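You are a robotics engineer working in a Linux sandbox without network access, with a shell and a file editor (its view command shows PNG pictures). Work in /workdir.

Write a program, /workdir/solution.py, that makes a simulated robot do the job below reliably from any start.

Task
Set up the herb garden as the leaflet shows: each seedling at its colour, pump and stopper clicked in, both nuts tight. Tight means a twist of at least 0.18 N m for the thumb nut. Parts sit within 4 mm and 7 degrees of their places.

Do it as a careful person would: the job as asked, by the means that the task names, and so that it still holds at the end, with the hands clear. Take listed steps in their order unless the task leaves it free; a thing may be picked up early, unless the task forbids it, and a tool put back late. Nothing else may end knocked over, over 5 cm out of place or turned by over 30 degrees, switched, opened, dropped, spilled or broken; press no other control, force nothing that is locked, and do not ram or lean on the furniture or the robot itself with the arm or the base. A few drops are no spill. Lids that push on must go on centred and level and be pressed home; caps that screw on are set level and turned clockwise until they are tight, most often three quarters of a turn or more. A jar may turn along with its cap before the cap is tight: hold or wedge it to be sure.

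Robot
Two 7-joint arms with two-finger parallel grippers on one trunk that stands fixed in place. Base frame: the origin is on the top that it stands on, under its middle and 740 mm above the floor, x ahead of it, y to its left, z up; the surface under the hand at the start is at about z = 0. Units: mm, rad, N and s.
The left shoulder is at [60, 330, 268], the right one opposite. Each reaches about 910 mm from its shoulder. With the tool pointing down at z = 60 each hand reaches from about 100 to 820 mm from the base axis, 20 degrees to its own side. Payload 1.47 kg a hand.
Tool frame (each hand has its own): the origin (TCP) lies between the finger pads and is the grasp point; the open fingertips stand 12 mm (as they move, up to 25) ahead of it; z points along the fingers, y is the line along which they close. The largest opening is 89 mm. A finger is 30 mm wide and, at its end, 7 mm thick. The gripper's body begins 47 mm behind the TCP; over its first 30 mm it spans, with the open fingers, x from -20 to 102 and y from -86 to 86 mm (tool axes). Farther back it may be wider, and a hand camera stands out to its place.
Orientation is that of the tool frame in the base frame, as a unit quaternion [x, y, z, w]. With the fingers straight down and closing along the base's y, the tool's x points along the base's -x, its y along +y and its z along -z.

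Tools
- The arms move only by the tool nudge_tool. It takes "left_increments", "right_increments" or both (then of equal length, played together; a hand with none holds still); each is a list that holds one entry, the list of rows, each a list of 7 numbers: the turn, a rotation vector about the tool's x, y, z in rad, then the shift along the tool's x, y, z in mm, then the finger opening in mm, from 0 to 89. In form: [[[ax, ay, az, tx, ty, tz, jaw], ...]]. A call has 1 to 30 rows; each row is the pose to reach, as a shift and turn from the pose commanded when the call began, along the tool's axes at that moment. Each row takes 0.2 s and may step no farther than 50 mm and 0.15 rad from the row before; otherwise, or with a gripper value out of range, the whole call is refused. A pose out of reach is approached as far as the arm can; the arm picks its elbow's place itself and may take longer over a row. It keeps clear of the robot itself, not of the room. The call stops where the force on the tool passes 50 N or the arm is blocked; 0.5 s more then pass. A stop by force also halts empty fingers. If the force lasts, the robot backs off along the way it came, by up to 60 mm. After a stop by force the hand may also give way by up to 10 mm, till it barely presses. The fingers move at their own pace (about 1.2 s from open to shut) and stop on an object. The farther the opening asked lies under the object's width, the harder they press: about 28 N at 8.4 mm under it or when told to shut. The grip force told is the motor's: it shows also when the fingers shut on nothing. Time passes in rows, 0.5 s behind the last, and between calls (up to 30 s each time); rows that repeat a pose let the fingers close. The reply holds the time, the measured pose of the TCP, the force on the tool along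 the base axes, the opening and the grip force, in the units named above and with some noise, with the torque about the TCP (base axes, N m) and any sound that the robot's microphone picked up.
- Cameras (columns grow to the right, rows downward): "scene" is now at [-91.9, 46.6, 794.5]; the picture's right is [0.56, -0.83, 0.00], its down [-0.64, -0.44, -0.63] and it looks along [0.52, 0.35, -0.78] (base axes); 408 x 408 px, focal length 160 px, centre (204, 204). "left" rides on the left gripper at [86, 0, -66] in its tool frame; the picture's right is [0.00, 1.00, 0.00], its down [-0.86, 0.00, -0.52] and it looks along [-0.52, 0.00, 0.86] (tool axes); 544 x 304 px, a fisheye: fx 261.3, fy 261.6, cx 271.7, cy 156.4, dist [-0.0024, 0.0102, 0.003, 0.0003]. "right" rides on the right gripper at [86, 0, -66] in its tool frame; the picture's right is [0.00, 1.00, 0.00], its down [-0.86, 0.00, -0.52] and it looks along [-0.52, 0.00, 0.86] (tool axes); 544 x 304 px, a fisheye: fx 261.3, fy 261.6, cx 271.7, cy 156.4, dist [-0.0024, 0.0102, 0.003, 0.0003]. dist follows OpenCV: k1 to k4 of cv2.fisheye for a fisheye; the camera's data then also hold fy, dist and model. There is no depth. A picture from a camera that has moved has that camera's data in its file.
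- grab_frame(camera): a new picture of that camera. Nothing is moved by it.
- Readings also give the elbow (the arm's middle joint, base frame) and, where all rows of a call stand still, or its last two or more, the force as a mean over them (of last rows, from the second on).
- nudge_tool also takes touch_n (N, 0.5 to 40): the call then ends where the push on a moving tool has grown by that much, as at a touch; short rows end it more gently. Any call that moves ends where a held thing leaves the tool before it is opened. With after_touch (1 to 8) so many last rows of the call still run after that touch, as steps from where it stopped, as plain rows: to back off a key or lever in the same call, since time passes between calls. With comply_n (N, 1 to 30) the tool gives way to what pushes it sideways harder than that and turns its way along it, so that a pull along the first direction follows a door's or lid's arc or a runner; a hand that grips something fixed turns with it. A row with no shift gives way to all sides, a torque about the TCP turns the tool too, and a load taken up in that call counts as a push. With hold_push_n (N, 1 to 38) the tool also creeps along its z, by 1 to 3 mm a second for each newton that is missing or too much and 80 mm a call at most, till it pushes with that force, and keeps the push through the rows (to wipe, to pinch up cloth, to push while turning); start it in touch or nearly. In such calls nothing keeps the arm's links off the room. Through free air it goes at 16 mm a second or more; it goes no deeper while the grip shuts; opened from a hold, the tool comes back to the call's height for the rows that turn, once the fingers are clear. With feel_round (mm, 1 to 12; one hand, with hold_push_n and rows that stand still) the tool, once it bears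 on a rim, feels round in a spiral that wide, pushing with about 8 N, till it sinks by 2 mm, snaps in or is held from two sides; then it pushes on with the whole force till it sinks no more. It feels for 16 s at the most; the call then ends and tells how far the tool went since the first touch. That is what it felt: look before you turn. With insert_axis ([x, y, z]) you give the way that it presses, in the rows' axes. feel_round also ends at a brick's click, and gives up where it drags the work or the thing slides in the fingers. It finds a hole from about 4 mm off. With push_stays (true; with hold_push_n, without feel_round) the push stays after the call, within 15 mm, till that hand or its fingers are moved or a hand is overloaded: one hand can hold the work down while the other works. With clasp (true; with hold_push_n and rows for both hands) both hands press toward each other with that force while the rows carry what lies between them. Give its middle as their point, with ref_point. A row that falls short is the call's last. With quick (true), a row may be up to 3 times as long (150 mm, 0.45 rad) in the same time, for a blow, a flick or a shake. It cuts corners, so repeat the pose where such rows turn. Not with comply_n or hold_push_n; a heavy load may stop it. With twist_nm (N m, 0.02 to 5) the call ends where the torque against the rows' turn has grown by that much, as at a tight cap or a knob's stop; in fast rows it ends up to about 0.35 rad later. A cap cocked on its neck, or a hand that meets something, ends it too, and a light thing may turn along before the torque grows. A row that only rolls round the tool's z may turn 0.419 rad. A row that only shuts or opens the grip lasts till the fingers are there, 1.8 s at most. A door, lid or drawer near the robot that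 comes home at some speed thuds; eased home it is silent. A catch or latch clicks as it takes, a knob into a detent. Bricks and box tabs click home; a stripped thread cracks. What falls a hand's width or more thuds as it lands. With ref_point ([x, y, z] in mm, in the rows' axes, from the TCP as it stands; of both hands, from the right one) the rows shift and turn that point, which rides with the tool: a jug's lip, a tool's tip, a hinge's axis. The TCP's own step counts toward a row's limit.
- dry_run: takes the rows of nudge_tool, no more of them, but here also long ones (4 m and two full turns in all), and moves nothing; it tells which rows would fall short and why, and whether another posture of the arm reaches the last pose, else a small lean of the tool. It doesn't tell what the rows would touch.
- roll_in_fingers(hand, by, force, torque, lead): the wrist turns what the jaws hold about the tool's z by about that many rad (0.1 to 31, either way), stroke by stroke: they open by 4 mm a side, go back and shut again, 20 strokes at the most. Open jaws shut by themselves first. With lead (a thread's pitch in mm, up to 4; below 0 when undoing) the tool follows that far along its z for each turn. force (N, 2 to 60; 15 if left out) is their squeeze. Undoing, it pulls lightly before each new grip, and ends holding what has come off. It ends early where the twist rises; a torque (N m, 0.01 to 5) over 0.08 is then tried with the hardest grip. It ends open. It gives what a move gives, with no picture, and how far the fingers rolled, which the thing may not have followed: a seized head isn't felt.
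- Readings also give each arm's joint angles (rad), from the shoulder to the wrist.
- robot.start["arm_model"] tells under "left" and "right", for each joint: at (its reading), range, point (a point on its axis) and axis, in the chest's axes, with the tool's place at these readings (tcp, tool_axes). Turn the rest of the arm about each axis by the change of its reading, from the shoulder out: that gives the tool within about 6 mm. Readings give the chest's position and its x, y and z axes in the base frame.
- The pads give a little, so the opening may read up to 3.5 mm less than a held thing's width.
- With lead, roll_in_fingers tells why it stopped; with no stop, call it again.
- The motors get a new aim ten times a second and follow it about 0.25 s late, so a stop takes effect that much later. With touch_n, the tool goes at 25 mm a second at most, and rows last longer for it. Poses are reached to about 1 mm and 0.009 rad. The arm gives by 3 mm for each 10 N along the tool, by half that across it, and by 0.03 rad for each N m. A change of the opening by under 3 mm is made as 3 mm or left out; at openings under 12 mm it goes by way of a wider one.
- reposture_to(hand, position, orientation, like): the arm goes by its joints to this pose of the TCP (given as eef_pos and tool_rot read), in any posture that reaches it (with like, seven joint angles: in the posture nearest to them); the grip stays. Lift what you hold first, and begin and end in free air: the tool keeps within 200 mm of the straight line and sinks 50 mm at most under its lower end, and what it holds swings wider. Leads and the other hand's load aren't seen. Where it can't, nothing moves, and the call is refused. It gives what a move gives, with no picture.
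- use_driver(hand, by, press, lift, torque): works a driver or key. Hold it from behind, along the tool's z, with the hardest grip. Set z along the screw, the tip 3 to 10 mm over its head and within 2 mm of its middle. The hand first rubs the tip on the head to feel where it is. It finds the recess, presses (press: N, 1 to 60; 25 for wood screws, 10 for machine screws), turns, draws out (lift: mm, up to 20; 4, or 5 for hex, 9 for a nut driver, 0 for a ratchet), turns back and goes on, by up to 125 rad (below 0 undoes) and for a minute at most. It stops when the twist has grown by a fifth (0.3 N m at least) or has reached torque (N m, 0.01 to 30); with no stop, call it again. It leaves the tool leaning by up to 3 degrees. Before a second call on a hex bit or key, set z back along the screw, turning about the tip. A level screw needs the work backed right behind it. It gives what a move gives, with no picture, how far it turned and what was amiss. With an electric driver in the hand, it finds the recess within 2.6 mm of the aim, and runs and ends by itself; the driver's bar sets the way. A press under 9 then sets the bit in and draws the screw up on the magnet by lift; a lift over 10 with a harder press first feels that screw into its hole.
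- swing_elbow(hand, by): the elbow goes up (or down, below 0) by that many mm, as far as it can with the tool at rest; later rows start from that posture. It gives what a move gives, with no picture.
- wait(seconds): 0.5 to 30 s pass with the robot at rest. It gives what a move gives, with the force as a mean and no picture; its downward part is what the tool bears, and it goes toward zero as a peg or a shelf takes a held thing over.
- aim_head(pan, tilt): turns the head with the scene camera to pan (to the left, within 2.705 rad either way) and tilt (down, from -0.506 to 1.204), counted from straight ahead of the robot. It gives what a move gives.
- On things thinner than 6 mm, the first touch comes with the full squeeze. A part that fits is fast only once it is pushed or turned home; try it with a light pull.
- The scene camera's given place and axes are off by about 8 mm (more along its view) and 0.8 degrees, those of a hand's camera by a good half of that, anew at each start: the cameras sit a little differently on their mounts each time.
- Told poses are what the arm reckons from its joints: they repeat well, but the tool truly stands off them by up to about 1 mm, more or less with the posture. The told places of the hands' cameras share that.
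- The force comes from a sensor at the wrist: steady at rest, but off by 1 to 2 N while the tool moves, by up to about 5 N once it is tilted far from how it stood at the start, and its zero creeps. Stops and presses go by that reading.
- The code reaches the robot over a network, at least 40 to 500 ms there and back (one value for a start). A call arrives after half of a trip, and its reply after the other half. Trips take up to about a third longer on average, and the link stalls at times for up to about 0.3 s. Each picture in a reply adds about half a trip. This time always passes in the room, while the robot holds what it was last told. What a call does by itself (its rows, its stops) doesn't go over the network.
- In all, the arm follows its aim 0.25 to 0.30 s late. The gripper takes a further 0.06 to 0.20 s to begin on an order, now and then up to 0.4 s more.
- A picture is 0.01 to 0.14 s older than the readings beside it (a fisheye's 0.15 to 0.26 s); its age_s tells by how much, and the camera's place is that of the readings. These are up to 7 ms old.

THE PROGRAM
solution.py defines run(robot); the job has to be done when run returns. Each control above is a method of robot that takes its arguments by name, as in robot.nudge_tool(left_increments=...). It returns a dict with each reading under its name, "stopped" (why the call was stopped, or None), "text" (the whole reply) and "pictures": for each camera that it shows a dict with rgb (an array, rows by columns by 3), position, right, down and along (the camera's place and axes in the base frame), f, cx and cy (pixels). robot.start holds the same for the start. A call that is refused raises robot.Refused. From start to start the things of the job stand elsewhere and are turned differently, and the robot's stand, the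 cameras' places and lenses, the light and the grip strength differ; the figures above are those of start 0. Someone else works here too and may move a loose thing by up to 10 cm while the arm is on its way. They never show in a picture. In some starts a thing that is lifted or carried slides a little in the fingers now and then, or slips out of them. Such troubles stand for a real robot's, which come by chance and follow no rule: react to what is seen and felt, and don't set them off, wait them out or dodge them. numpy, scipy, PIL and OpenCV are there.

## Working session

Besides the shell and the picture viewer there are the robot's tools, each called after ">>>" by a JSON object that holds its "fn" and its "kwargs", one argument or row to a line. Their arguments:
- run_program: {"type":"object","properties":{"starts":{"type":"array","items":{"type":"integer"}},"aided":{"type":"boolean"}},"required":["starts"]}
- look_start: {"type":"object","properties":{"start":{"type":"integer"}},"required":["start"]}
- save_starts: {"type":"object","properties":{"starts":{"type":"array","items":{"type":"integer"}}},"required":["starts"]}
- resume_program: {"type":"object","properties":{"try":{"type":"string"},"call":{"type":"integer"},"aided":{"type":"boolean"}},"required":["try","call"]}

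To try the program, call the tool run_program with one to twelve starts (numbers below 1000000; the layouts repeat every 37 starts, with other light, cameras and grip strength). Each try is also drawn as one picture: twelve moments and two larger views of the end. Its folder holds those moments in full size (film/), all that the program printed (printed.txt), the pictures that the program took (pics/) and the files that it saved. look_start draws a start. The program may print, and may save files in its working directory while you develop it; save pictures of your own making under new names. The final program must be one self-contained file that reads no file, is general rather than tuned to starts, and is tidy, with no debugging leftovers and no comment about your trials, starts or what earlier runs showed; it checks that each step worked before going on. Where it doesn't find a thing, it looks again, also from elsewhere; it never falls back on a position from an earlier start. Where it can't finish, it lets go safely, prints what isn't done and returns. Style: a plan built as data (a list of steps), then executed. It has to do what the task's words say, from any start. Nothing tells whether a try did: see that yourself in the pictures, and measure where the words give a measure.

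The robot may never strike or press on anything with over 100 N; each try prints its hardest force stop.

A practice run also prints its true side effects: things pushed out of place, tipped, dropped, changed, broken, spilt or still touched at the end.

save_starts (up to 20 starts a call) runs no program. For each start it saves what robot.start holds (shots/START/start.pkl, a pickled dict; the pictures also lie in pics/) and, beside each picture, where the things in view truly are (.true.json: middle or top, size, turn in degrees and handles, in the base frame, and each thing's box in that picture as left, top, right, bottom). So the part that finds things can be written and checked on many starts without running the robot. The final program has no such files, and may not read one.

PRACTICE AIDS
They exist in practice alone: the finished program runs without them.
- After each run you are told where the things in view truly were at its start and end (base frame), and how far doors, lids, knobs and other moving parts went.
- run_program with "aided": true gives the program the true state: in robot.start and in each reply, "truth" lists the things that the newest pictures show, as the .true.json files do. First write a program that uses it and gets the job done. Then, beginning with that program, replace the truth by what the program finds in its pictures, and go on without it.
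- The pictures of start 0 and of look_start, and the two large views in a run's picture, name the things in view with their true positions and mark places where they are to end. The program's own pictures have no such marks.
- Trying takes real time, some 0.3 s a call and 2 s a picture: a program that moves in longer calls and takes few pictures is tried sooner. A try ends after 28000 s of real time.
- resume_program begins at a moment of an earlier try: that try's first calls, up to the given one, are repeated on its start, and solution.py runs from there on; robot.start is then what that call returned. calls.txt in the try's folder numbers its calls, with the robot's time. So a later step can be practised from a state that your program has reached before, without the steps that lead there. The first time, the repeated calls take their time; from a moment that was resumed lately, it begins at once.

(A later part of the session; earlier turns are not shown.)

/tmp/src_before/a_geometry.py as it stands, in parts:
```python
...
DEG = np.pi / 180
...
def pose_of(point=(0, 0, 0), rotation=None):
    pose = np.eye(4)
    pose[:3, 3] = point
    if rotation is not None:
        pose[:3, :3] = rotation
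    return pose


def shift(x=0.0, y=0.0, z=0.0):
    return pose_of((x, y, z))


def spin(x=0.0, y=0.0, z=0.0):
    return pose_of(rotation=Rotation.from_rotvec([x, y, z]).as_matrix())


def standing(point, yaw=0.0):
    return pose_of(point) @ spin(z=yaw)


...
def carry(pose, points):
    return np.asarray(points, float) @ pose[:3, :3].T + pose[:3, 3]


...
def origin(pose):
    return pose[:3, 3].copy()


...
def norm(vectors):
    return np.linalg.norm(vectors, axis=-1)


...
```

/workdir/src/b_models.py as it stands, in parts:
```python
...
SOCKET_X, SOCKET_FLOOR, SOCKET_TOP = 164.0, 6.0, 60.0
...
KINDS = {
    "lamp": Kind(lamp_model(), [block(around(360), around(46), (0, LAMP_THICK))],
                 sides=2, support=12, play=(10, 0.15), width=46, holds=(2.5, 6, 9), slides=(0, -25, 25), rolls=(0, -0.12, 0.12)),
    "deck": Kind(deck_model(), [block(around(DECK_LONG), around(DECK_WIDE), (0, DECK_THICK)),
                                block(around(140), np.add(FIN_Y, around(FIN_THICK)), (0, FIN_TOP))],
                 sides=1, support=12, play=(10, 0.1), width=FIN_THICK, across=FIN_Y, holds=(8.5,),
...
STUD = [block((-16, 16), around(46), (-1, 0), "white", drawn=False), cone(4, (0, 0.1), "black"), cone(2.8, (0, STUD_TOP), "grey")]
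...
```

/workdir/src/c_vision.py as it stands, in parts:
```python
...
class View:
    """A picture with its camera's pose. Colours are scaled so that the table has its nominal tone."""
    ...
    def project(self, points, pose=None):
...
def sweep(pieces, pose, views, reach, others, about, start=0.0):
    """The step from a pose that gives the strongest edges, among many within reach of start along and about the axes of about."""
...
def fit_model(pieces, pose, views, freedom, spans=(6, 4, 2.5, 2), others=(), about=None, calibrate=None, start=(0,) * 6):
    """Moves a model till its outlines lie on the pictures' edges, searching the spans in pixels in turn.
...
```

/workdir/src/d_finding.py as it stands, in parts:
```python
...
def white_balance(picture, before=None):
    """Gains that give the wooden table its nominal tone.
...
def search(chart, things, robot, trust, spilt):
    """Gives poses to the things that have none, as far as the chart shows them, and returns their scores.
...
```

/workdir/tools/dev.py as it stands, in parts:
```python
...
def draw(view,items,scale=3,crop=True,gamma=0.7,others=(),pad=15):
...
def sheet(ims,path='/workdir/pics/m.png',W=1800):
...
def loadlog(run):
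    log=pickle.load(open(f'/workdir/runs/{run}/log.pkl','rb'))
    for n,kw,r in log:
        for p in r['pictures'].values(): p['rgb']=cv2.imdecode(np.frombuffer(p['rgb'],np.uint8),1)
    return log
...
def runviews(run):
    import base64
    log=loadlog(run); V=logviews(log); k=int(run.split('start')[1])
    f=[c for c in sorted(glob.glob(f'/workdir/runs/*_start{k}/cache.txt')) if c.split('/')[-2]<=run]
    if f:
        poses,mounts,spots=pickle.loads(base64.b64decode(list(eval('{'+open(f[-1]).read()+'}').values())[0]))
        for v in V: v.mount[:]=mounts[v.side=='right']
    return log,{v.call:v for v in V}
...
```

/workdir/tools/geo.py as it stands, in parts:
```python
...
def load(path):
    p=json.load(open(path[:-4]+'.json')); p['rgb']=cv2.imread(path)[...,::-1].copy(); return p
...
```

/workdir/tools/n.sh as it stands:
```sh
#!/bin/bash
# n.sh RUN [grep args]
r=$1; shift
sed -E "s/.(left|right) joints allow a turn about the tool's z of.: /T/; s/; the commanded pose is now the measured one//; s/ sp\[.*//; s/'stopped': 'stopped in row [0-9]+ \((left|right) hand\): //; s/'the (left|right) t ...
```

```bash
cd /workdir; cp tools/solution_039.py solution.py; tools/n.sh 041_start1033 | sed -n '/STEP pump/,/STEP deck/p' | cut -c1-170; echo ......; tools/n.sh 041_start1033 | sed -n '/STEP lamp/,$p' | cut -c1-190 | head -90
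```

```text
 114   267 STEP pump
 114   267 pick pump left c9.2 pitch 40 at [159.7 102.6 16.8]
 128   324 locate pump q0.79 n58 [0.0 -0.3 -0.0][0.2 0.0 0.0] at [159.9 102.5 16.8]
 128   324 locate basket q0.87 n127 [-0.3 -0.8 0.0] at [259.9 68.1 0.0]
 130   330 locate pump q0.76 n96 [0.0 0.1 -0.2][0.6 0.0 0.0] at [160.0 102.7 16.8]
 133   338 gripped left p[145.5 77.5 33.2] F[0.4 -0.1 -0.1] M[0.03 0.02 0.07] w34.1 g24.9 off[-0.3 -0.7 -0.2] 
 141   343 TROUBLE there is no room to put the pump down
 152   365 lowered left p[188.7 -27.2 29.7] F[0.6 0.1 0.5] M[0.02 -0.01 0.00] w34.1 g24.6 off[0.5 -0.4 -2.0] 
 155   371 pick pump right c0.9 pitch 10 at [171.8 -31.3 0.0]
 168   396 locate pump q0.84 n97 [-0.4 -0.6 0.0] at [171.4 -31.8 0.0]
 168   396 locate stopper q0.81 n50 [-0.5 0.7 -0.0][0.0 0.0 -3.5] at [122.0 32.2 0.0]
 168   396 locate nut q0.78 n78 [0.0 0.8 0.0] at [249.0 -31.5 0.0]
 168   396 locate nut q0.82 n66 [-0.1 0.8 0.0] at [260.8 -117.8 0.0]
 170   401 locate pump q0.83 n130 [-0.3 -0.3 0.0] at [171.0 -32.2 0.0]
 173   410 gripped right p[171.6 -29.6 44.1] F[0.1 -0.5 0.1] M[0.06 -0.03 0.01] w33.7 g24.8 off[-0.0 0.4 -0.2] 
 178   419 locate tank q0.61 n172 [-2.0 1.0 0.0][0.0 0.0 -0.2] at [393.0 349.1 0.0]
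 180   424 locate tank q0.55 n184 [3.6 -2.0 0.0][0.0 0.0 0.7] at [393.7 345.1 0.0]
 185   433 lowered right p[469.7 249.2 56.7] F[-0.3 0.1 0.1] M[-0.05 -0.04 0.00] w33.7 g24.3 off[0.1 0.4 8.6] 
 186   439 felt right p[466.7 250.4 47.8] F[-0.2 0.2 0.3] M[0.03 -0.04 0.00] w33.7 g24.5 off stopped in row 2 (right hand): SANK
 187   441 eased right p[466.7 250.4 47.8] F[-0.2 0.5 -0.1] M[0.00 -0.03 0.01] w33.7 g24.2 
 191   448 locate tank q0.70 n196 [-2.3 -0.5 0.0][0.0 0.0 -0.1] at [391.8 346.6 0.0]
 191   448 locate pump q0.68 n67 [-0.3 -0.1 0.0] at [466.1 252.0 4.0]
 191   448 STEP deck
......
 558  1227 STEP lamp
 565  1242 locate tank q0.81 n353 [0.3 0.3 0.0] at [394.2 340.7 -0.0]
 565  1242 pick lamp left c0.4 pitch 0 at [418.0 26.2 13.8]
 569  1250 locate lamp q0.88 n246 [-0.2 -1.2 -0.7][-0.1 0.6 -0.2] at [418.8 25.2 13.1]
 571  1256 locate lamp q0.77 n220 [2.1 -0.2 -1.3][0.1 -0.5 0.1] at [420.3 26.7 11.7]
 574  1264 gripped left p[420.3 26.7 37.4] F[-0.4 0.7 2.0] M[-0.08 0.09 0.00] w46.0 g26.1 off[-0.2 0.1 0.0] 
 580  1277 load lamp q0.48 n109 [-0.0 0.1 -0.0][0.0 0.1 -0.0]
 580  1277 load lamp q0.57 n105 [0.3 0.1 1.9][-0.3 -1.2 0.0]
 582  1281 load lamp q0.49 n109 [0.0 0.2 -0.0]
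 582  1281 load lamp q0.59 n105 [0.3 0.0 2.1][-0.5 -1.3 0.0]
 588  1296 lowered left p[394.7 340.4 219.9] F[0.1 -0.1 -1.4] M[0.00 0.01 0.01] w46.0 g26.3 off[0.5 -0.3 -1.8] 
 593  1305 locate tank q0.86 n120 [-0.1 -0.2 -0.0] at [393.9 340.7 -0.0]
 593  1305 locate lamp q0.83 n204 [-0.5 0.4 0.0][0.0 0.0 -0.2] at [394.0 341.3 196.0]
 593  1305 STEP nut
 593  1305 pick nut left c1.1 pitch 0 at [248.5 -32.2 0.0]
 598  1318 locate nut q0.79 n91 [0.7 0.2 0.0] at [249.2 -32.6 0.0]
 598  1318 locate nut q0.81 n65 [1.7 -0.6 0.0] at [260.5 -118.7 0.0]
 600  1323 locate nut q0.63 n126 [-0.0 0.2 0.0] at [249.3 -32.4 0.0]
 603  1330 gripped left p[249.1 -32.1 29.3] F[0.4 -0.1 0.7] M[0.01 0.03 0.01] w27.5 g25.4 off[-0.2 0.3 0.9] 
 609  1343 locate lamp q0.84 n75 [-1.0 1.4 0.0][0.0 0.0 -0.4] at [394.5 342.2 196.0]
 611  1346 locate lamp q0.83 n49 [0.2 1.3 0.0][0.0 0.0 0.2] at [395.6 342.9 196.0]
 611  1346 locate stud q0.58 n37 [-0.5 -2.5 0.0] at [294.6 472.8 212.0]
 615  1356 lowered left p[295.1 473.3 245.1] F[0.3 -0.3 1.0] M[-0.01 0.04 0.01] w27.5 g25.4 off[0.6 0.2 -0.2] 
 617  1361 pick nut left c0.1 pitch 0 at [294.6 472.8 216.0]
 620  1364 locate nut q0.70 n91 [0.9 -0.1 0.0] at [294.5 471.9 216.0]
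 622  1369 locate nut q0.63 n127 [-0.0 -0.5 0.0] at [294.0 471.9 216.0]
 625  1428 rolled left p[293.9 472.4 245.0] F[0.4 0.0 0.5] M[-0.03 0.05 0.00] w41.6 g0.1 off {'fingers rolled': 14.992, 'strokes': 6}
 626  1482 rolled left p[293.3 470.7 243.2] F[0.5 0.0 0.6] M[-0.02 0.05 0.01] w41.1 g0.0 off {'fingers rolled': 14.992, 'strokes': 6}
 627  1529 rolled left p[293.4 471.8 241.4] F[0.6 0.2 0.6] M[-0.05 0.08 0.01] w41.1 g0.1 off {'stopped': 'the twist at the wrist rose to the torque asked for', 'fingers rolled': 7.662, 'stro
 630  1534 locate lamp q0.84 n89 [-0.6 -0.9 0.0][0.0 0.0 -0.2] at [394.0 341.9 196.0]
 630  1534 locate nut q0.64 n100 [-0.1 0.6 0.0] at [293.9 472.3 210.0]
 630  1534 STEP nut
 630  1534 pick nut left c4.5 pitch 0 at [260.5 -118.7 0.0]
 635  1543 locate nut q0.74 n90 [0.9 0.5 0.0] at [261.5 -118.9 0.0]
 637  1548 locate nut q0.64 n126 [-0.4 -0.0 0.0] at [261.2 -118.7 0.0]
 640  1556 gripped left p[260.7 -118.6 28.7] F[0.6 0.3 0.8] M[-0.07 0.09 0.00] w27.5 g26.0 off[-0.5 0.1 0.3] 
 645  1565 locate lamp q0.79 n77 [1.8 1.0 0.0][0.0 0.0 0.6] at [395.9 341.0 196.0]
 647  1569 locate lamp q0.68 n55 [4.1 1.4 0.0][0.0 0.0 -0.1] at [399.4 338.6 196.0]
 647  1569 locate stud q0.35 n38 [-1.5 -0.8 0.0] at [497.3 208.8 212.0]
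 652  1579 lowered left p[498.4 208.8 252.7] F[0.1 0.2 0.8] M[-0.04 0.03 0.01] w27.5 g25.5 off[0.7 0.2 8.0] 
 653  1596 felt left p[502.6 202.1 248.2] F[3.2 1.3 7.9] M[0.05 0.07 -0.02] w26.8 g23.4 off None
 654  1598 lowered left p[502.5 202.3 247.5] F[0.3 0.2 0.9] M[-0.02 0.06 0.01] w26.8 g23.4 off[-0.1 0.2 2.8] 
 656  1602 pick nut left c0.1 pitch 0 at [497.3 208.8 216.0]
 659  1606 locate nut q0.19 n78 [14.6 -2.8 0.0] at [484.9 217.1 216.0]
 659  1606 TROUBLE the nut is not where it was
 669  1624 locate nut q0.19 n196 [16.3 0.1 -0.7][-24.7 -57.9 -0.0] at [482.1 215.0 215.3]
 696  1678 locate nut q0.56 n201 [0.0 -1.9 2.6][-14.8 0.0 -0.0] at [526.4 41.0 14.2]
 696  1678 shove right p[248.5 -197.8 560.8] F[0.7 0.9 -0.7] M[-0.12 0.12 0.01] w41.1 g0.1 off[-281.5 -260.5 529.2] nut [-90.39 -75.85   0.  ]
 743  1786 locate nut q0.61 n197 [-0.0 0.6 20.2][174.9 -0.0 0.0] at [437.9 -54.3 14.2]
 743  1786 shove right p[354.8 -84.0 248.1] F[0.3 0.7 -0.8] M[-0.10 0.05 0.00] w88.4 g0.1 off[-57.4 -22.8 216.0] nut [ 59.   102.19   0.  ]
 799  1916 locate nut q0.60 n229 [0.6 -0.3 0.0] at [470.8 -7.4 0.0]
 799  1916 pick nut right c1.9 pitch 0 at [470.8 -7.4 0.0]
 803  1936 locate nut q0.62 n89 [0.4 -0.1 0.0] at [471.0 -7.7 0.0]
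 805  1941 locate nut q0.47 n127 [-0.4 0.7 0.0] at [471.3 -7.0 0.0]
 805  1941 TROUBLE the nut needs another grasp
 805  1941 pick nut left c4.9 pitch 120 at [471.3 -7.0 19.0]
 820  2000 locate nut q0.71 n65 [-1.3 -0.2 0.0] at [472.1 -8.0 19.0]
 822  2006 locate nut q0.58 n85 [0.2 0.1 0.0] at [472.0 -7.8 19.0]
 825  2015 TROUBLE stopped in row 10 (left hand): the arm was blocked (forearm on something outside)
 825  2015 pick nut left c4.9 pitch 120 at [472.0 -7.8 19.0]
 828  2048 locate nut q0.81 n65 [0.2 0.1 0.0] at [471.9 -7.6 19.0]
 830  2053 locate nut q0.54 n85 [-0.6 0.3 0.0] at [472.5 -7.8 19.0]
 833  2061 TROUBLE stopped in row 9 (left hand): the arm was blocked (forearm on something outside)
 833  2061 pick nut left c4.9 pitch 120 at [472.5 -7.8 19.0]
 836  2094 locate nut q0.80 n65 [0.8 -0.1 0.0] at [471.9 -7.3 19.0]
 838  2099 locate nut q0.72 n85 [-0.3 -0.4 0.0] at [471.8 -7.8 19.0]
 841  2108 TROUBLE stopped in row 9 (left hand): the arm was blocked (forearm on something outside)
 841  2108 pick nut left c4.9 pitch 120 at [471.8 -7.8 19.0]
 844  2141 locate nut q0.74 n65 [0.2 -0.0 0.0] at [471.7 -7.7 19.0]
 846  2146 locate nut q0.55 n87 [-0.2 0.1 0.0] at [471.9 -7.7 19.0]
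 849  2154 TROUBLE stopped in row 10 (left hand): the arm was blocked (forearm on something outside)
 849  2154 pick nut left c4.9 pitch 120 at [471.9 -7.7 19.0]
 852  2187 locate nut q0.72 n66 [0.7 0.5 0.0] at [471.7 -6.9 19.0]
 854  2192 locate nut q0.66 n85 [-0.9 -0.2 0.0] at [472.3 -7.7 19.0]
 857  2201 TROUBLE stopped in row 9 (left hand): the arm was blocked (forearm on something outside)
 857  2201 pick nut left c4.9 pitch 120 at [472.3 -7.7 19.0]
 860  2233 locate nut q0.76 n65 [0.5 -0.2 0.0] at [471.8 -7.5 19.0]
 862  2239 locate nut q0.62 n85 [-0.4 -0.1 0.0] at [472.0 -7.8 19.0]
 865  2247 TROUBLE stopped in row 9 (left hand): the arm was blocked (forearm on something outside)
 865  2247 pick nut left c4.9 pitch 120 at [472.0 -7.8 19.0]
 868  2280 locate nut q0.76 n64 [0.3 -0.1 0.0] at [471.7 -7.7 19.0]
 870  2285 locate nut q0.60 n85 [-0.4 0.0 0.0] at [472.0 -8.0 19.0]
 873  2293 TROUBLE stopped in row 9 (left hand): the arm was blocked (forearm on something outside)
 873  2293 pick nut left c4.9 pitch 120 at [472.0 -8.0 19.0]
 876  2326 locate nut q0.77 n65 [0.4 -0.1 0.0] at [471.6 -7.7 19.0]
 878  2331 locate nut q0.60 n85 [-0.2 0.1 0.0] at [471.8 -7.8 19.0]
 881  2339 TROUBLE stopped in row 8 (left hand): the arm was blocked (forearm on something outside)
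 881  2339 pick nut left c4.9 pitch 120 at [471.8 -7.8 19.0]
 884  2372 locate nut q0.78 n65 [-0.4 0.3 0.0] at [472.3 -7.8 19.0]
 886  2377 locate nut q0.57 n86 [0.2 -0.3 0.0] at [471.9 -7.9 19.0]
```

```bash
cd /workdir; cat > /tmp/a.py <<'E'
exec(open('/workdir/tools/dev.py').read())
log,V=runviews('041_start1033')
for i in list(range(134,142))+[823,824,825]:
    n,kw,r=log[i]; print(i,n,r.get('left_eef_pos'),r.get('left_contact_force'),'|',r.get('stopped'),'|',[l for l in r['text'].splitlines() if 'reach' in l or 'short' in l][:2])
print('mount',V[647].mount)
ims=[]
for c,lamp in ((609,(394.5,342.2)),(611,(395.6,342.9)),(645,(395.9,341.0)),(647,(399.4,338.6))):
    v=V[c]; P=standing((*lamp,196),-53.1*DEG); end=-1 if c<620 else 1
    im=draw(v,[(KINDS['lamp'].model,P),(STUD,P@shift(end*SOCKET_X,0,16))],scale=3,crop=False)
    p=np.int32(v.project(carry(P,(end*SOCKET_X,0,16)))*3); ims.append(im[max(p[1]-250,0):p[1]+200,p[0]-210:p[0]+210])
sheet(ims)
E
python3 /tmp/a.py; sed -n '/^def sweep/,/^def /p;/^def fit_model/,/^def /p' src/c_vision.py; grep -n 'STUD_TOP\|NUT_SEAT\|NUT_TOP' src/b_models.py | head -4
```

```text
134 nudge_tool [145.1, 77.5, 96.5] [0.3, 0.0, -1.0] | None | []
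135 nudge_tool [145.2, 77.6, 119.4] [0.2, 0.1, -0.9] | None | []
136 nudge_tool [145.5, 77.2, 165.6] [0.8, 0.3, -0.9] | None | []
137 reposture_to [121.7, 50.8, 143.5] [0.3, 0.3, -0.5] | None | []
138 reposture_to [189.0, -26.9, 172.3] [0.2, 0.3, -0.7] | None | []
139 nudge_tool [187.1, -26.1, 104.0] [0.2, 0.3, -0.4] | None | []
140 grab_frame None None | None | []
141 nudge_tool [189.2, -27.3, 36.5] [0.1, 0.0, -0.5] | None | []
823 nudge_tool [463.9, 0.3, 75.9] [0.7, 0.1, 0.4] | None | []
824 nudge_tool [468.7, -0.0, 51.8] [0.6, 0.3, 0.5] | stopped in row 9 (left hand): the arm was blocked (forearm on something outside); the commanded pose is now the measured one | []
825 nudge_tool [468.5, 0.5, 75.6] [1.1, 0.2, 0.5] | None | []
def sweep(pieces, pose, views, reach, others, about, start=0.0):
    """The step from a pose that gives the strongest edges, among many within reach of start along and about the axes of about."""
    scatter = (2 * (np.arange(1500)[:, None] * np.sqrt([2, 3, 5, 7, 11, 13]) + 0.5) % 2 - 1) * reach
    steps = start + scatter
    first = displaced(about, steps[0]) @ inverse(about) @ pose
    outlines = [(view, visible_edges(pieces, first, view, others, 5.0)) for view in views]
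    for _ in range(2):
        moves = np.tile(np.eye(4), (len(steps), 1, 1))
        moves[:, :3, 3], moves[:, :3, :3] = steps[:, :3], Rotation.from_rotvec(steps[:, 3:]).as_matrix()
        poses, scores = about @ moves @ inverse(about) @ pose, np.zeros(len(steps))
        for view, edges in outlines:
            if len(edges.points):
                pixels, normals = edges.seen(view, poses)
                sides = (view.sample(pixels + normals * k, view.blurred) for k in (-1.5, 1.5))
                scores += trust_in(0.6 * edges.steps(view, pixels, normals, *sides)[1]).sum(1)
        best = steps[np.argsort(-scores)[:6]]
        steps = (best[:, None] + 0.15 * scatter[:100]).reshape(-1, 6)
    return best[0]


@dataclass
class Fit:
    pose: np.ndarray
    quality: float
    count: int
    step: np.ndarray


def fit_model(pieces, pose, views, freedom, spans=(6, 4, 2.5, 2), others=(), about=None, calibrate=None, start=(0,) * 6):
def fit_model(pieces, pose, views, freedom, spans=(6, 4, 2.5, 2), others=(), about=None, calibrate=None, start=(0,) * 6):
    """Moves a model till its outlines lie on the pictures' edges, searching the spans in pixels in turn.

    freedom is how far it may be off along and about the axes of the frame about (0: not at all).
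    It begins at the step start from its pose, and goes back from there in what the pictures leave open.
    With calibrate, likewise for the camera, the views' common mount is corrected too.
    """
    prior = np.concatenate([freedom, np.zeros(6) if calibrate is None else calibrate])
    free = np.flatnonzero(prior)
    state = np.concatenate([start, views[0].mount])
    about = pose if about is None else about
    offset = inverse(about) @ pose
    for span in spans:
        pose = displaced(about, state) @ offset
        matches = []
        for view in views:
            edges = visible_edges(pieces, pose, view, others)
            if len(edges.points):
                matches.append((view, edges.points, *find_edges(view, edges, pose, span)))
        if sum(len(match[1]) for match in matches) < 8:
            return Fit(pose, 0.0, 0, state[:6])
        trust = np.concatenate([match[4] for match in matches])

        def misses(values):
            moved = displaced(about, values) @ offset
            return np.concatenate([
                np.sum((view.project(carry(moved, points), None if calibrate is None else displaced(view.told, values[6:]))
                        - found) * normals, 1) for view, points, found, normals, _ in matches])

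        miss = misses(state)
        slopes = np.stack([(misses(state + np.eye(12)[k] * prior[k] * 0.01) - miss) * 100 for k in free], 1)
        step = np.zeros(len(free))
        for width in np.geomspace(span, max(span / 4, 0.6), 6):
            weight = trust / (1 + ((miss + slopes @ step) / width) ** 2) ** 2
            information = slopes.T @ (slopes * weight[:, None]) + np.eye(len(free))
            step = -np.linalg.solve(information, slopes.T @ (weight * miss) + state[free] / prior[free])
        state[free] += step * prior[free]
        miss = miss + slopes @ step
        if calibrate is not None:
            views[0].mount[:] = state[6:]
    return Fit(displaced(about, state) @ offset, float(np.mean(trust * np.exp(-0.5 * miss ** 2))), len(miss), state[:6])
29:LAMP_THICK, STUD_TOP, NUT_TOP, NUT_SEAT = 16.0, 12.0, 19.0, 14.0
174:    "nut": Kind([cone(12.2, (NUT_TOP - 0.1, NUT_TOP), "green", crisp=True), cone(12.1, (1.5, NUT_TOP - 0.1), "green", foot=12.6)],
175:                [cone(14, (0, NUT_TOP))], count=2, width=27.5, holds=(4,)),
197:STUD = [block((-16, 16), around(46), (-1, 0), "white", drawn=False), cone(4, (0, 0.1), "black"), cone(2.8, (0, STUD_TOP), "grey")]Traceback (most recent call last):
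  File "/tmp/a.py", line 5, in <module>
    print('mount',V[647].mount)
                  ~^^^^^
KeyError: 647
```

View /workdir/pics/m.png

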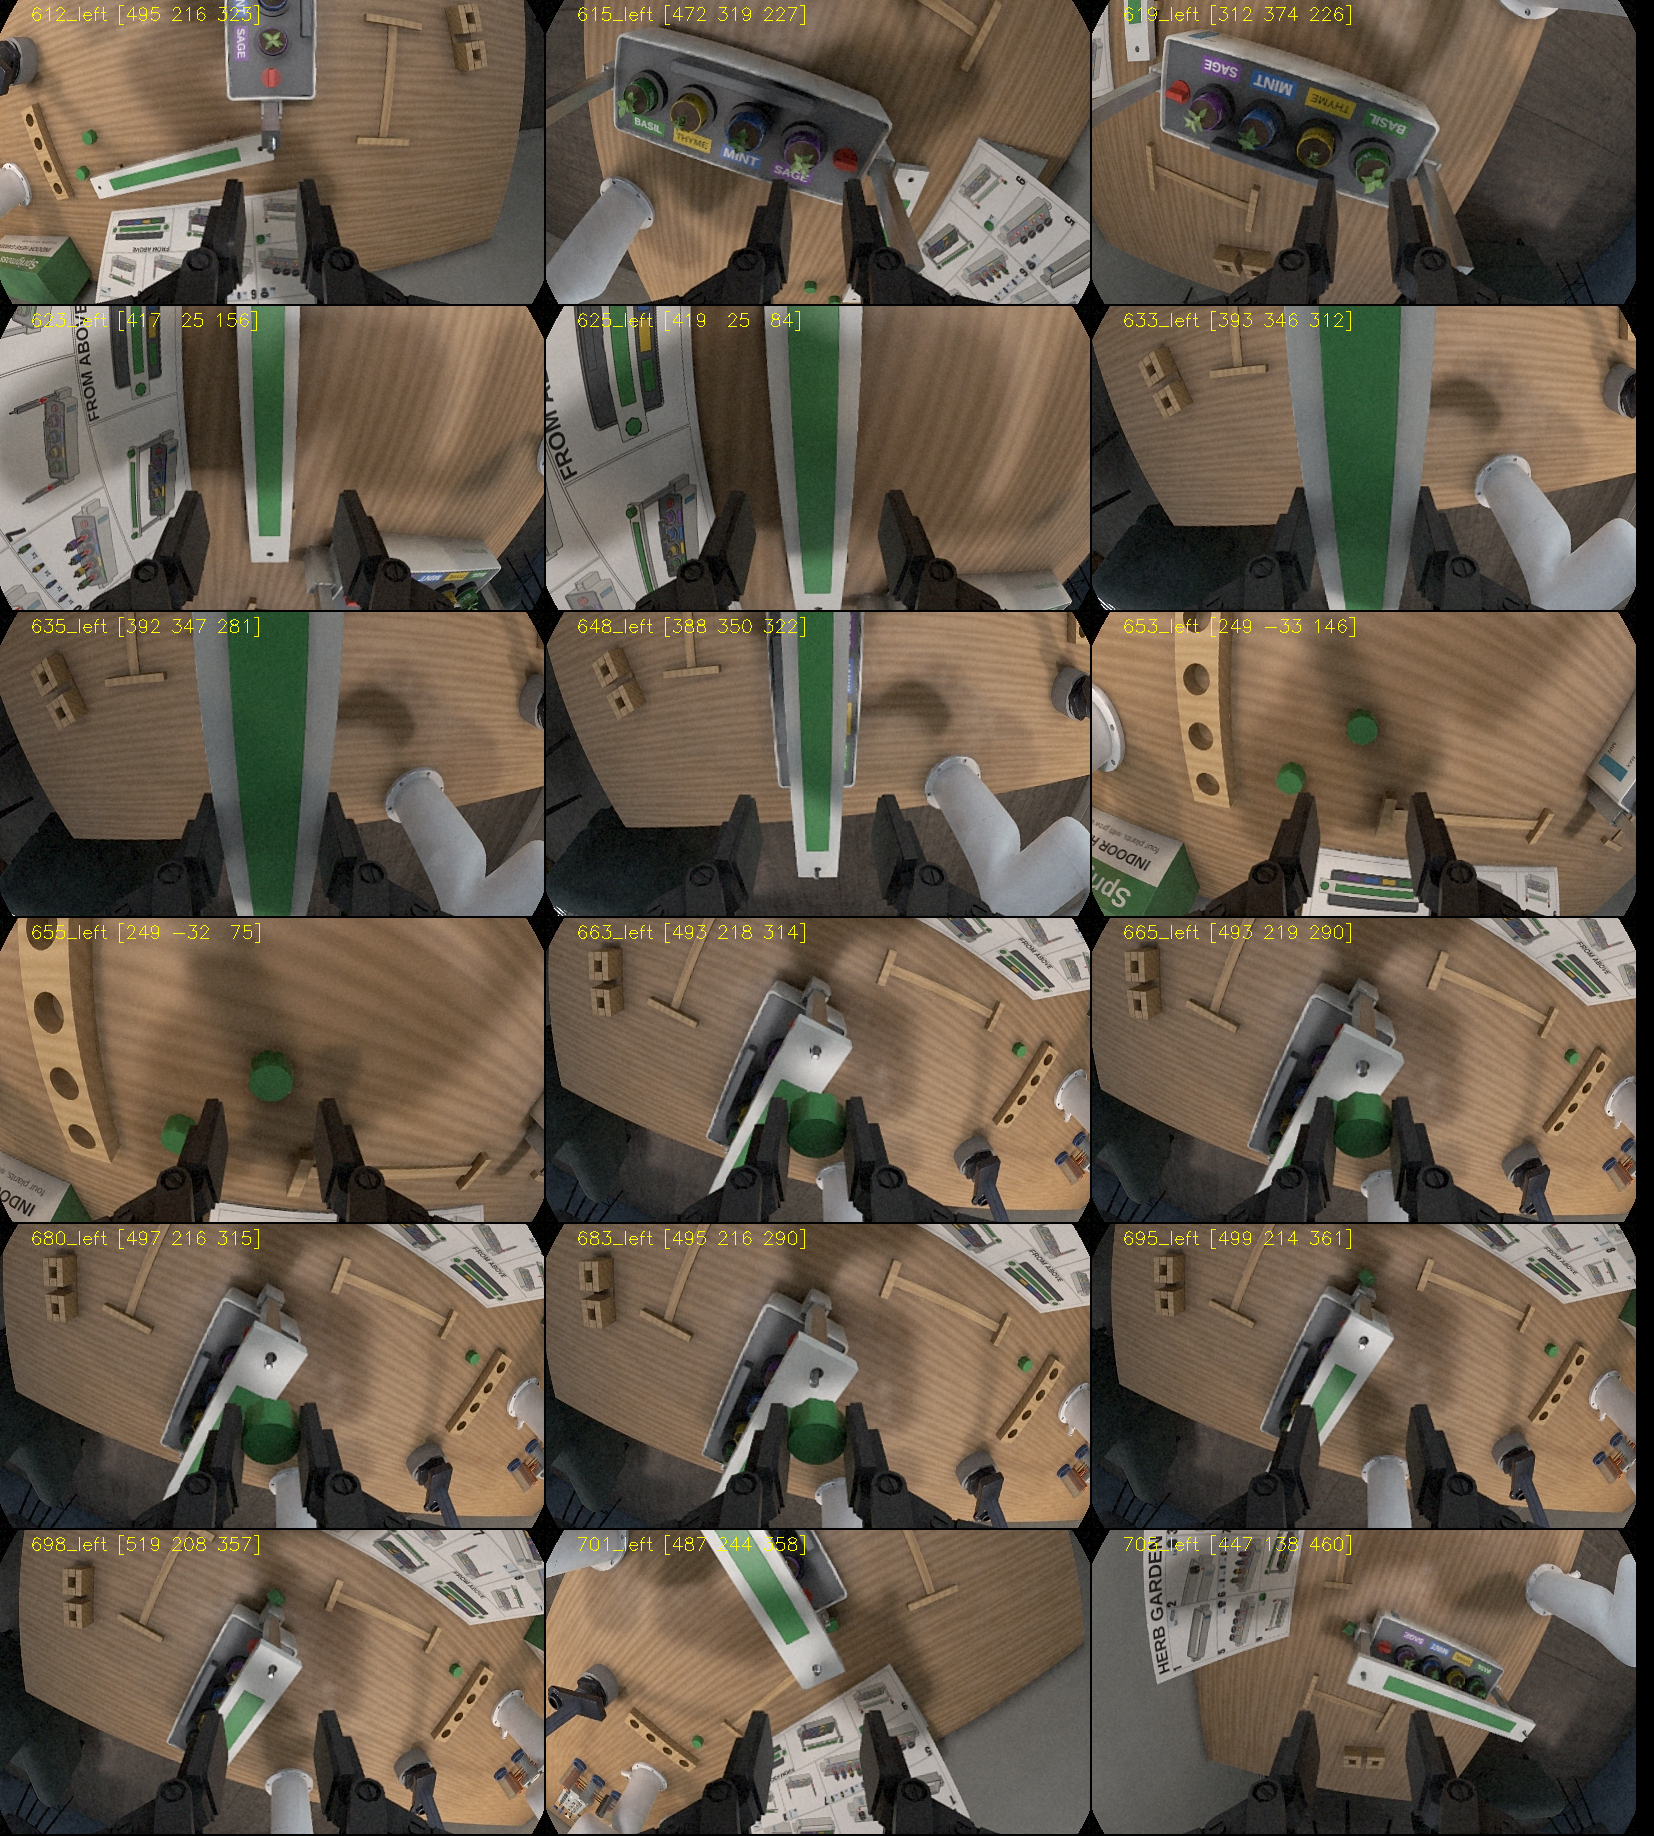

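```bash
cd /workdir; rm -f pics/m.png; cat > /tmp/a.py <<'E'
exec(open('/workdir/tools/dev.py').read())
log,V=runviews('041_start1033')
def at(t): return min(V.values(),key=lambda v:abs(v.readings['time_s']-t))
print('mount',at(1569).mount)
ims=[]
for c,lamp in ((1343,(394.5,342.2)),(1346,(395.6,342.9)),(1565,(395.9,341.0)),(1569,(399.4,338.6))):
    v=at(c); P=standing((*lamp,196),-53.1*DEG); end=-1 if c<1400 else 1
    print(c,v.call,origin(v.tool),v.readings['time_s'])
    im=draw(v,[(KINDS['lamp'].model,P),(STUD,P@shift(end*SOCKET_X,0,16))],scale=3,crop=False)
    p=np.int32(v.project(carry(P,(end*SOCKET_X,0,16)))*3); ims.append(im[max(p[1]-250,0):p[1]+200,p[0]-210:p[0]+210])
sheet(ims)
E
python3 /tmp/a.py
```

```text
mount [ 0.97  4.95 -3.01 -0.    0.    0.01]
1343 601 [294.8 471.8 315.2] 1343.2
1346 603 [296.6 473.4 290.7] 1346.5
1565 637 [492.9 210.5 314.6] 1565.2
1569 639 [495.5 210.4 289.5] 1568.6
```

View /workdir/pics/m.png

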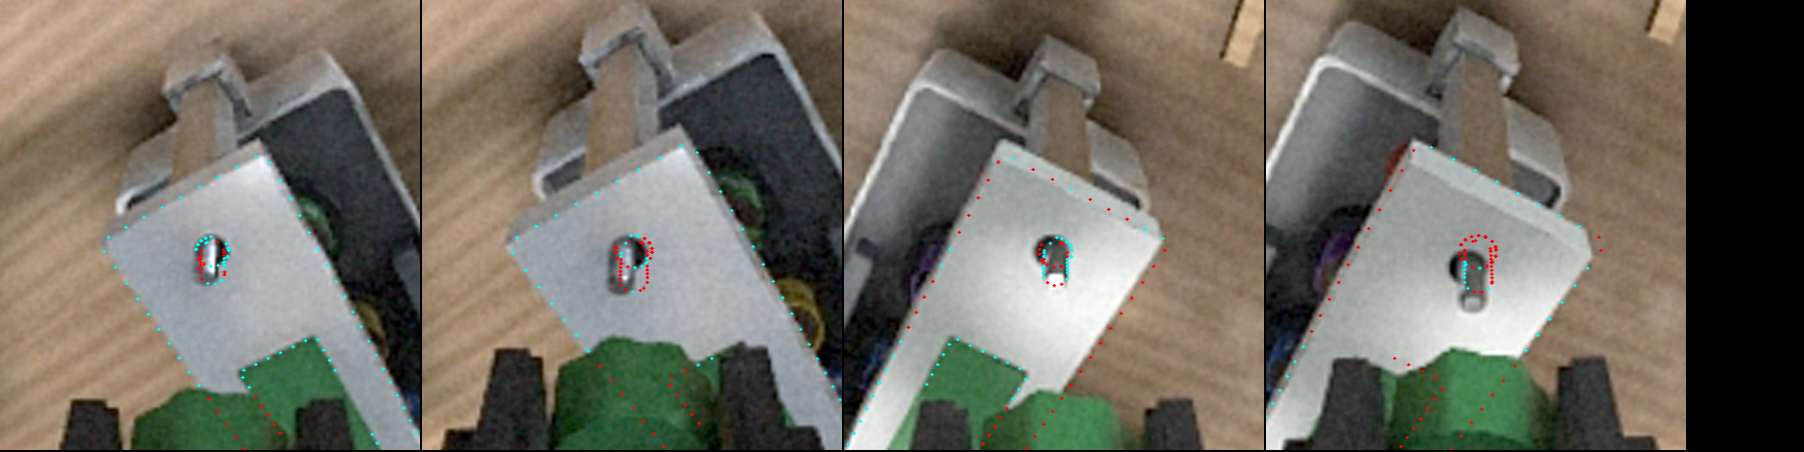

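```bash
cd /workdir; cat > /tmp/collect.py <<'E'
exec(open('/workdir/tools/dev.py').read())
import re
cases=[]
for nf in sorted(glob.glob('/workdir/runs/0[234]*/notes.txt')):
    run=nf.split('/')[-2]; L=open(nf).read().splitlines()
    idx=[i for i,l in enumerate(L) if ' locate stud ' in l]
    if not idx or not os.path.exists(f'/workdir/runs/{run}/log.pkl') or not glob.glob(f'/workdir/runs/*_start{run.split("start")[1]}/cache.txt'): continue
    try: log=pickle.load(open(f'/workdir/runs/{run}/log.pkl','rb'))
    except Exception: continue
    import base64
    k=int(run.split('start')[1]); f=[c for c in sorted(glob.glob(f'/workdir/runs/*_start{k}/cache.txt')) if c.split('/')[-2]<=run]
    if not f: continue
    poses,mounts,spots=pickle.loads(base64.b64decode(list(eval('{'+open(f[-1]).read()+'}').values())[0]))[:3]
    R=dict(log[0][2]); G=[]
    for n,kw,r in log:
        R.update(r)
        if n=='grab_frame' and kw['camera']!='scene': G.append((R['time_s'],kw['camera'],dict(R)))
    def pos(l): return np.array(list(map(float,re.search(r' (?:at |p)\[([^\]]*)\]',l).group(1).split())))
    for i in idx:
        t=float(L[i].split()[1]); j=int(np.argmin([abs(g[0]-t) for g in G]))
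        after=L[i+1:i+14]; nxt=[n for n,l in enumerate(after) if 'locate stud' in l or 'STEP' in l]; after=after[:nxt[0]] if nxt else after
        rolled=[pos(l) for l in after if ' rolled ' in l]; nuts=[pos(l) for l in after if 'locate nut' in l]
        felt=[l for l in after if ' felt ' in l]
        lamps=[pos(l) for l in L[max(i-2,0):i] if 'locate lamp' in l]
        cases.append(dict(run=run,t=t,G=G[j-1:j+1],mount=mounts[G[j][1]=='right'],stud=pos(L[i]),q=L[i].split()[4],nut=nuts[0] if nuts else None,rolled=rolled[0] if rolled else None,felt=felt,lamps=lamps,line=L[i],low=[l for l in after if 'lowered' in l]))
pickle.dump(cases,open('/workdir/surveys/studs.pk','wb')); print(len(cases))
for c in cases:
    if c['felt']: print(c['run'],c['line'][11:70],[re.sub(r'F\[.*off ','',l)[11:110] for l in c['felt']],[l.split('off')[-1] for l in c['low']])
E
python3 /tmp/collect.py
```

```text
94
022_start15 locate stud q0.62 n40 [0.1 -1.5 0.0][0.0 0.0 0.0] at [302.7 ["felt left p[302.7 23.2 244.6] F[-1.0 1.0 0.2] M[-0.07 -0.16 0.01] w27.6 g24.7 off[0.0 0.0 0.0] {'st"] ['[0.4 -0.2 7.8] ', '[0.3 -0.5 -0.1] ']
024_start11 locate stud q0.67 n37 [0.4 -1.6 0.0][0.0 0.0 -0.0] at [305. ["felt left p[305.5 65.7 244.5] F[-0.1 1.0 0.7] M[-0.14 -0.06 0.00] w27.7 g26.2 off[0.0 0.0 0.0] {'st"] ['[-0.3 -0.7 8.0] ', '[0.5 -0.5 -0.2] ']
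025_start12 locate stud q0.76 n39 [0.8 0.1 0.0][0.0 0.0 0.0] at [332.3  ['felt left p[332.3 413.3 243.9] F[0.3 0.1 8.5] M[0.03 -0.07 -0.03] w28.1 g25.9 off[0.0 0.0 0.0] {"le'] ['[0.4 0.1 7.7] ', '[-0.2 -0.2 -1.0] ']
026_start0 locate stud q0.74 n37 [-1.3 -0.5 0.0][0.0 0.0 -0.0] at [172 ["felt left p[168.2 410.3 243.9] F[0.1 0.4 -0.1] M[-0.03 0.07 -0.02] w26.9 g24.2 off[0.0 0.0 0.0] {'s"] ['[0.2 0.1 7.5] ', '[0.1 -0.1 -0.4] ']
026_start10 locate stud q0.62 n39 [-0.2 0.6 0.0][0.0 0.0 -0.0] at [263. ['felt left p[265.2 103.7 253.0] F[-0.1 -1.3 9.3] M[0.27 0.00 -0.02] w27.7 g25.8 off[0.0 0.0 0.0] {"l', 'felt left p[263.5 105.1 243.8] F[0.6 -1.3 7.1] M[0.13 -0.14 -0.05] w27.2 g25.4 off[0.0 0.0 0.0] {"l'] ['[0.8 -0.4 8.5] ', '[-0.9 1.1 8.1] ', '[-0.8 0.5 -0.7] ']
029_start26 locate stud q0.54 n39 [-0.1 -0.8 0.0][0.0 0.0 -0.0] at [264 ['felt left p[264.3 429.1 244.0] F[-0.4 -0.2 9.7] M[-0.23 -0.10 0.01] w27.9 g26.0 off[0.0 0.0 0.0] {"'] ['[0.3 0.2 7.8] ', '[-0.6 0.2 -1.1] ']
030_start32 locate stud q0.73 n38 [0.2 -0.2 0.0][0.0 0.0 -0.0] at [221. ["felt left p[220.7 119.2 244.8] F[1.1 0.2 1.5] M[-0.16 0.15 -0.04] w27.3 g23.8 off[0.0 0.0 0.0] {'st"] ['[0.3 -0.1 8.0] ', '[0.2 -0.3 -0.1] ']
030_start33 locate stud q0.51 n38 [0.6 -1.4 0.0][0.0 0.0 0.0] at [442.4 ['felt right p[442.5 -177.4 243.1] F[-6.3 -1.0 7.8] M[0.03 0.05 -0.01] w27.6 g27.5 off[0.0 0.0 0.0] {'] ['[-0.1 0.2 5.3] ', '[-0.2 0.4 -0.9] ']
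032_start1 locate stud q0.40 n37 [0.0 0.1 0.0][0.0 0.0 -0.0] at [300.1 ['felt left p[300.7 167.9 252.9] F[1.2 -0.1 7.0] M[0.06 0.10 0.00] w28.1 g28.0 off[0.0 0.0 0.0] {"lef', 'felt left p[299.6 166.8 253.0] F[0.4 0.5 8.6] M[0.08 0.03 0.00] w28.1 g27.7 off[0.0 0.0 0.0] {"left', "felt left p[299.1 173.7 244.8] F[0.1 -0.3 1.1] M[0.03 0.02 0.01] w28.1 g28.1 off[0.0 0.0 0.0] {'sto"] ['[1.0 -0.6 8.0] ', '[-0.3 0.0 7.9] ', '[-0.5 0.4 8.1] ', '[0.1 -0.2 -0.2] ']
033_start45 locate stud q0.69 n36 [0.7 0.3 0.0][0.0 0.0 -0.0] at [212.4 ["felt left p[218.3 403.4 242.7] F[-1.2 -0.9 0.8] M[0.10 -0.11 -0.03] w27.6 g25.3 off[0.0 0.0 0.0] {'"] ['[0.1 -0.2 6.1] ', '[0.1 0.0 -1.9] ']
033_start45 locate stud q0.67 n37 [0.1 -2.4 0.0][0.0 0.0 0.0] at [279.6 ['felt left p[279.3 81.3 242.2] F[0.1 0.3 8.1] M[0.03 -0.28 -0.01] w26.9 g22.6 off[0.0 0.0 0.0] {"lef'] ['[0.7 -0.6 6.0] ', '[-1.0 -0.1 -1.9] ']
033_start80 locate stud q0.70 n40 [0.4 -0.5 0.0][0.0 0.0 0.0] at [373.0 ['felt right p[373.8 -372.0 252.8] F[0.0 -0.3 8.4] M[0.10 0.04 -0.02] w27.2 g23.1 off[0.0 0.0 0.0] {"', "felt right p[371.2 -367.2 244.8] F[0.0 -0.2 0.9] M[0.11 0.08 -0.01] w27.2 g23.9 off[0.0 0.0 0.0] {'"] ['[0.3 -0.9 7.8] ', '[-0.7 0.2 7.8] ', '[0.4 -0.2 -0.0] ']
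034_start74 locate stud q0.71 n39 [-0.2 -0.3 0.0][0.0 0.0 0.0] at [168. ['felt left p[165.8 412.3 243.9] F[0.2 0.0 0.8] M[0.03 0.02 0.00] w28.0 g27.1 off[0.0 0.0 0.0] stoppe'] ['[0.6 -0.1 7.9] ', '[0.3 0.1 -0.1] ']
041_start1033 locate stud q0.35 n38 [-1.5 -0.8 0.0][0.0 0.0 -0.0] at [497 ['felt left p[502.6 202.1 248.2] F[3.2 1.3 7.9] M[0.05 0.07 -0.02] w26.8 g23.4 off[0.0 0.0 0.0] None'] ['[0.7 0.2 8.0] ', '[-0.1 0.2 2.8] ']
```

```bash
cd /workdir; cat > /tmp/st.py <<'E'
exec(open('/workdir/tools/dev.py').read())
import copy,time
cases=pickle.load(open('/workdir/surveys/studs.pk','rb'))
print('above',sorted(round(float(c['low'][-1].split('off[')[1].split(']')[0].split()[2]),1) for c in cases if c['low'])[-8:])
def views(c):
    out=[]
    for t,side,R in c['G']:
        p=dict(R['pictures'][side]); p['rgb']=cv2.imdecode(np.frombuffer(p['rgb'],np.uint8),1)
        tool=pose_of(R[side+'_eef_pos'],Rotation.from_quat(R[side+'_tool_rot']).as_matrix())
        v=View(p,tool,R[side+'_gripper_width'],c['mount'].copy(),white_balance(p)); v.screens.append((KINDS['nut'].model,tool@shift(z=29)@spin(x=np.pi))); out.append(v)
    return out
F=np.array([2.0,2,0,0,0,0]); R7=np.array([7.0,7,0,0,0,0])
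def m0(P,V): return fit_model(STUD,P,V[-1:],F,(5,3,2,2))
def m1(P,V): return fit_model(STUD,P,V[-1:],R7,(3,2,2),start=sweep(STUD,P,V[-1:],R7,(),P))
def m2(P,V): return fit_model(STUD,P,V,R7,(3,2,2),start=sweep(STUD,P,V,R7,(),P))
def m3(P,V): return fit_model(STUD,P,V[:1],R7,(3,2,2),start=sweep(STUD,P,V[:1],R7,(),P))
rng=np.random.default_rng(0); res=[]
for c in cases:
    ref=c['nut']
    if c['run']=='041_start1033' and c['t']>1500: ref=np.array([492.7,211,0])
    if ref is None: continue
    V=views(c); row=[norm(c['stud'][:2]-ref[:2])]; qs=[]
    for m in (m0,m1,m2,m3):
        e=[]
        for r in (1.5,4.5):
            a=rng.uniform(0,7); P=standing((ref[0]+r*np.cos(a),ref[1]+r*np.sin(a),212)); f=m(P,V); e.append(origin(f.pose)[:2]-ref[:2])
        row+=[norm(e[0]),norm(e[1])]; qs.append(f.quality)
    res.append(row)
    if max(row[0],*row[3:])>2.5: print(c['run'],c['t'],np.round(row,1),np.round(qs,2),'felt' if c['felt'] else '')
res=np.array(res); print(len(res)); print('was | m0 | m1 | m2 | m3')
for p in (50,80,95,100): print(p,np.percentile(res,p,0))
E
time python3 /tmp/st.py
```

```text
above [0.2, 0.3, 0.3, 0.4, 0.4, 0.4, 0.5, 2.8]
022_start18 1398.0 [1.1 0.5 4.3 5.1 5.1 1.  1.  1.2 1.1] [0.26 0.43 0.61 0.63] 
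026_start0 1358.0 [2.6 2.5 5.6 2.7 2.7 2.6 2.7 3.  3. ] [0.33 0.74 0.7  0.65] felt
026_start19 1239.0 [3.3 1.1 5.5 3.4 3.3 2.4 2.2 1.6 1.5] [0.25 0.59 0.62 0.66] 
026_start2 1053.0 [0.8 0.9 4.5 0.9 1.  0.8 0.8 4.3 4.3] [0.26 0.6  0.59 0.35] 
027_start20 1162.0 [2.6 1.4 4.1 1.4 1.4 2.3 2.2 1.7 1.2] [0.35 0.7  0.6  0.7 ] 
030_start31 1663.0 [2.9 1.6 2.9 2.9 2.9 2.8 2.8 2.7 2.7] [0.73 0.73 0.69 0.66] 
030_start32 2399.0 [3.5 1.7 4.4 1.7 1.9 3.2 3.2 3.3 3.3] [0.31 0.71 0.71 0.68] felt
032_start1 1251.0 [5.5 1.1 3.6 1.3 1.4 1.  1.  0.8 0.8] [0.18 0.67 0.65 0.68] felt
032_start34 1285.0 [0.6 0.6 4.7 4.8 4.9 4.4 4.4 4.2 4.1] [0.25 0.36 0.34 0.35] 
034_start74 1360.0 [2.6 2.3 3.5 2.4 2.5 2.4 2.3 2.3 2.3] [0.22 0.71 0.67 0.65] felt
041_start1033 1569.0 [5.1 1.1 4.  1.1 1.1 1.3 1.3 1.9 2. ] [0.31 0.66 0.62 0.63] felt
94
was | m0 | m1 | m2 | m3
50 [0.9  0.81 3.9  0.93 0.93 0.86 0.86 0.92 0.9 ]
80 [1.44 1.25 5.03 1.4  1.41 1.29 1.26 1.46 1.47]
95 [2.72 1.63 5.97 2.5  2.54 2.43 2.27 2.46 2.41]
100 [5.46 2.51 6.92 5.08 5.1  4.37 4.38 4.3  4.27]
real	0m15.526s
user	0m15.236s
sys	0m0.480s
```

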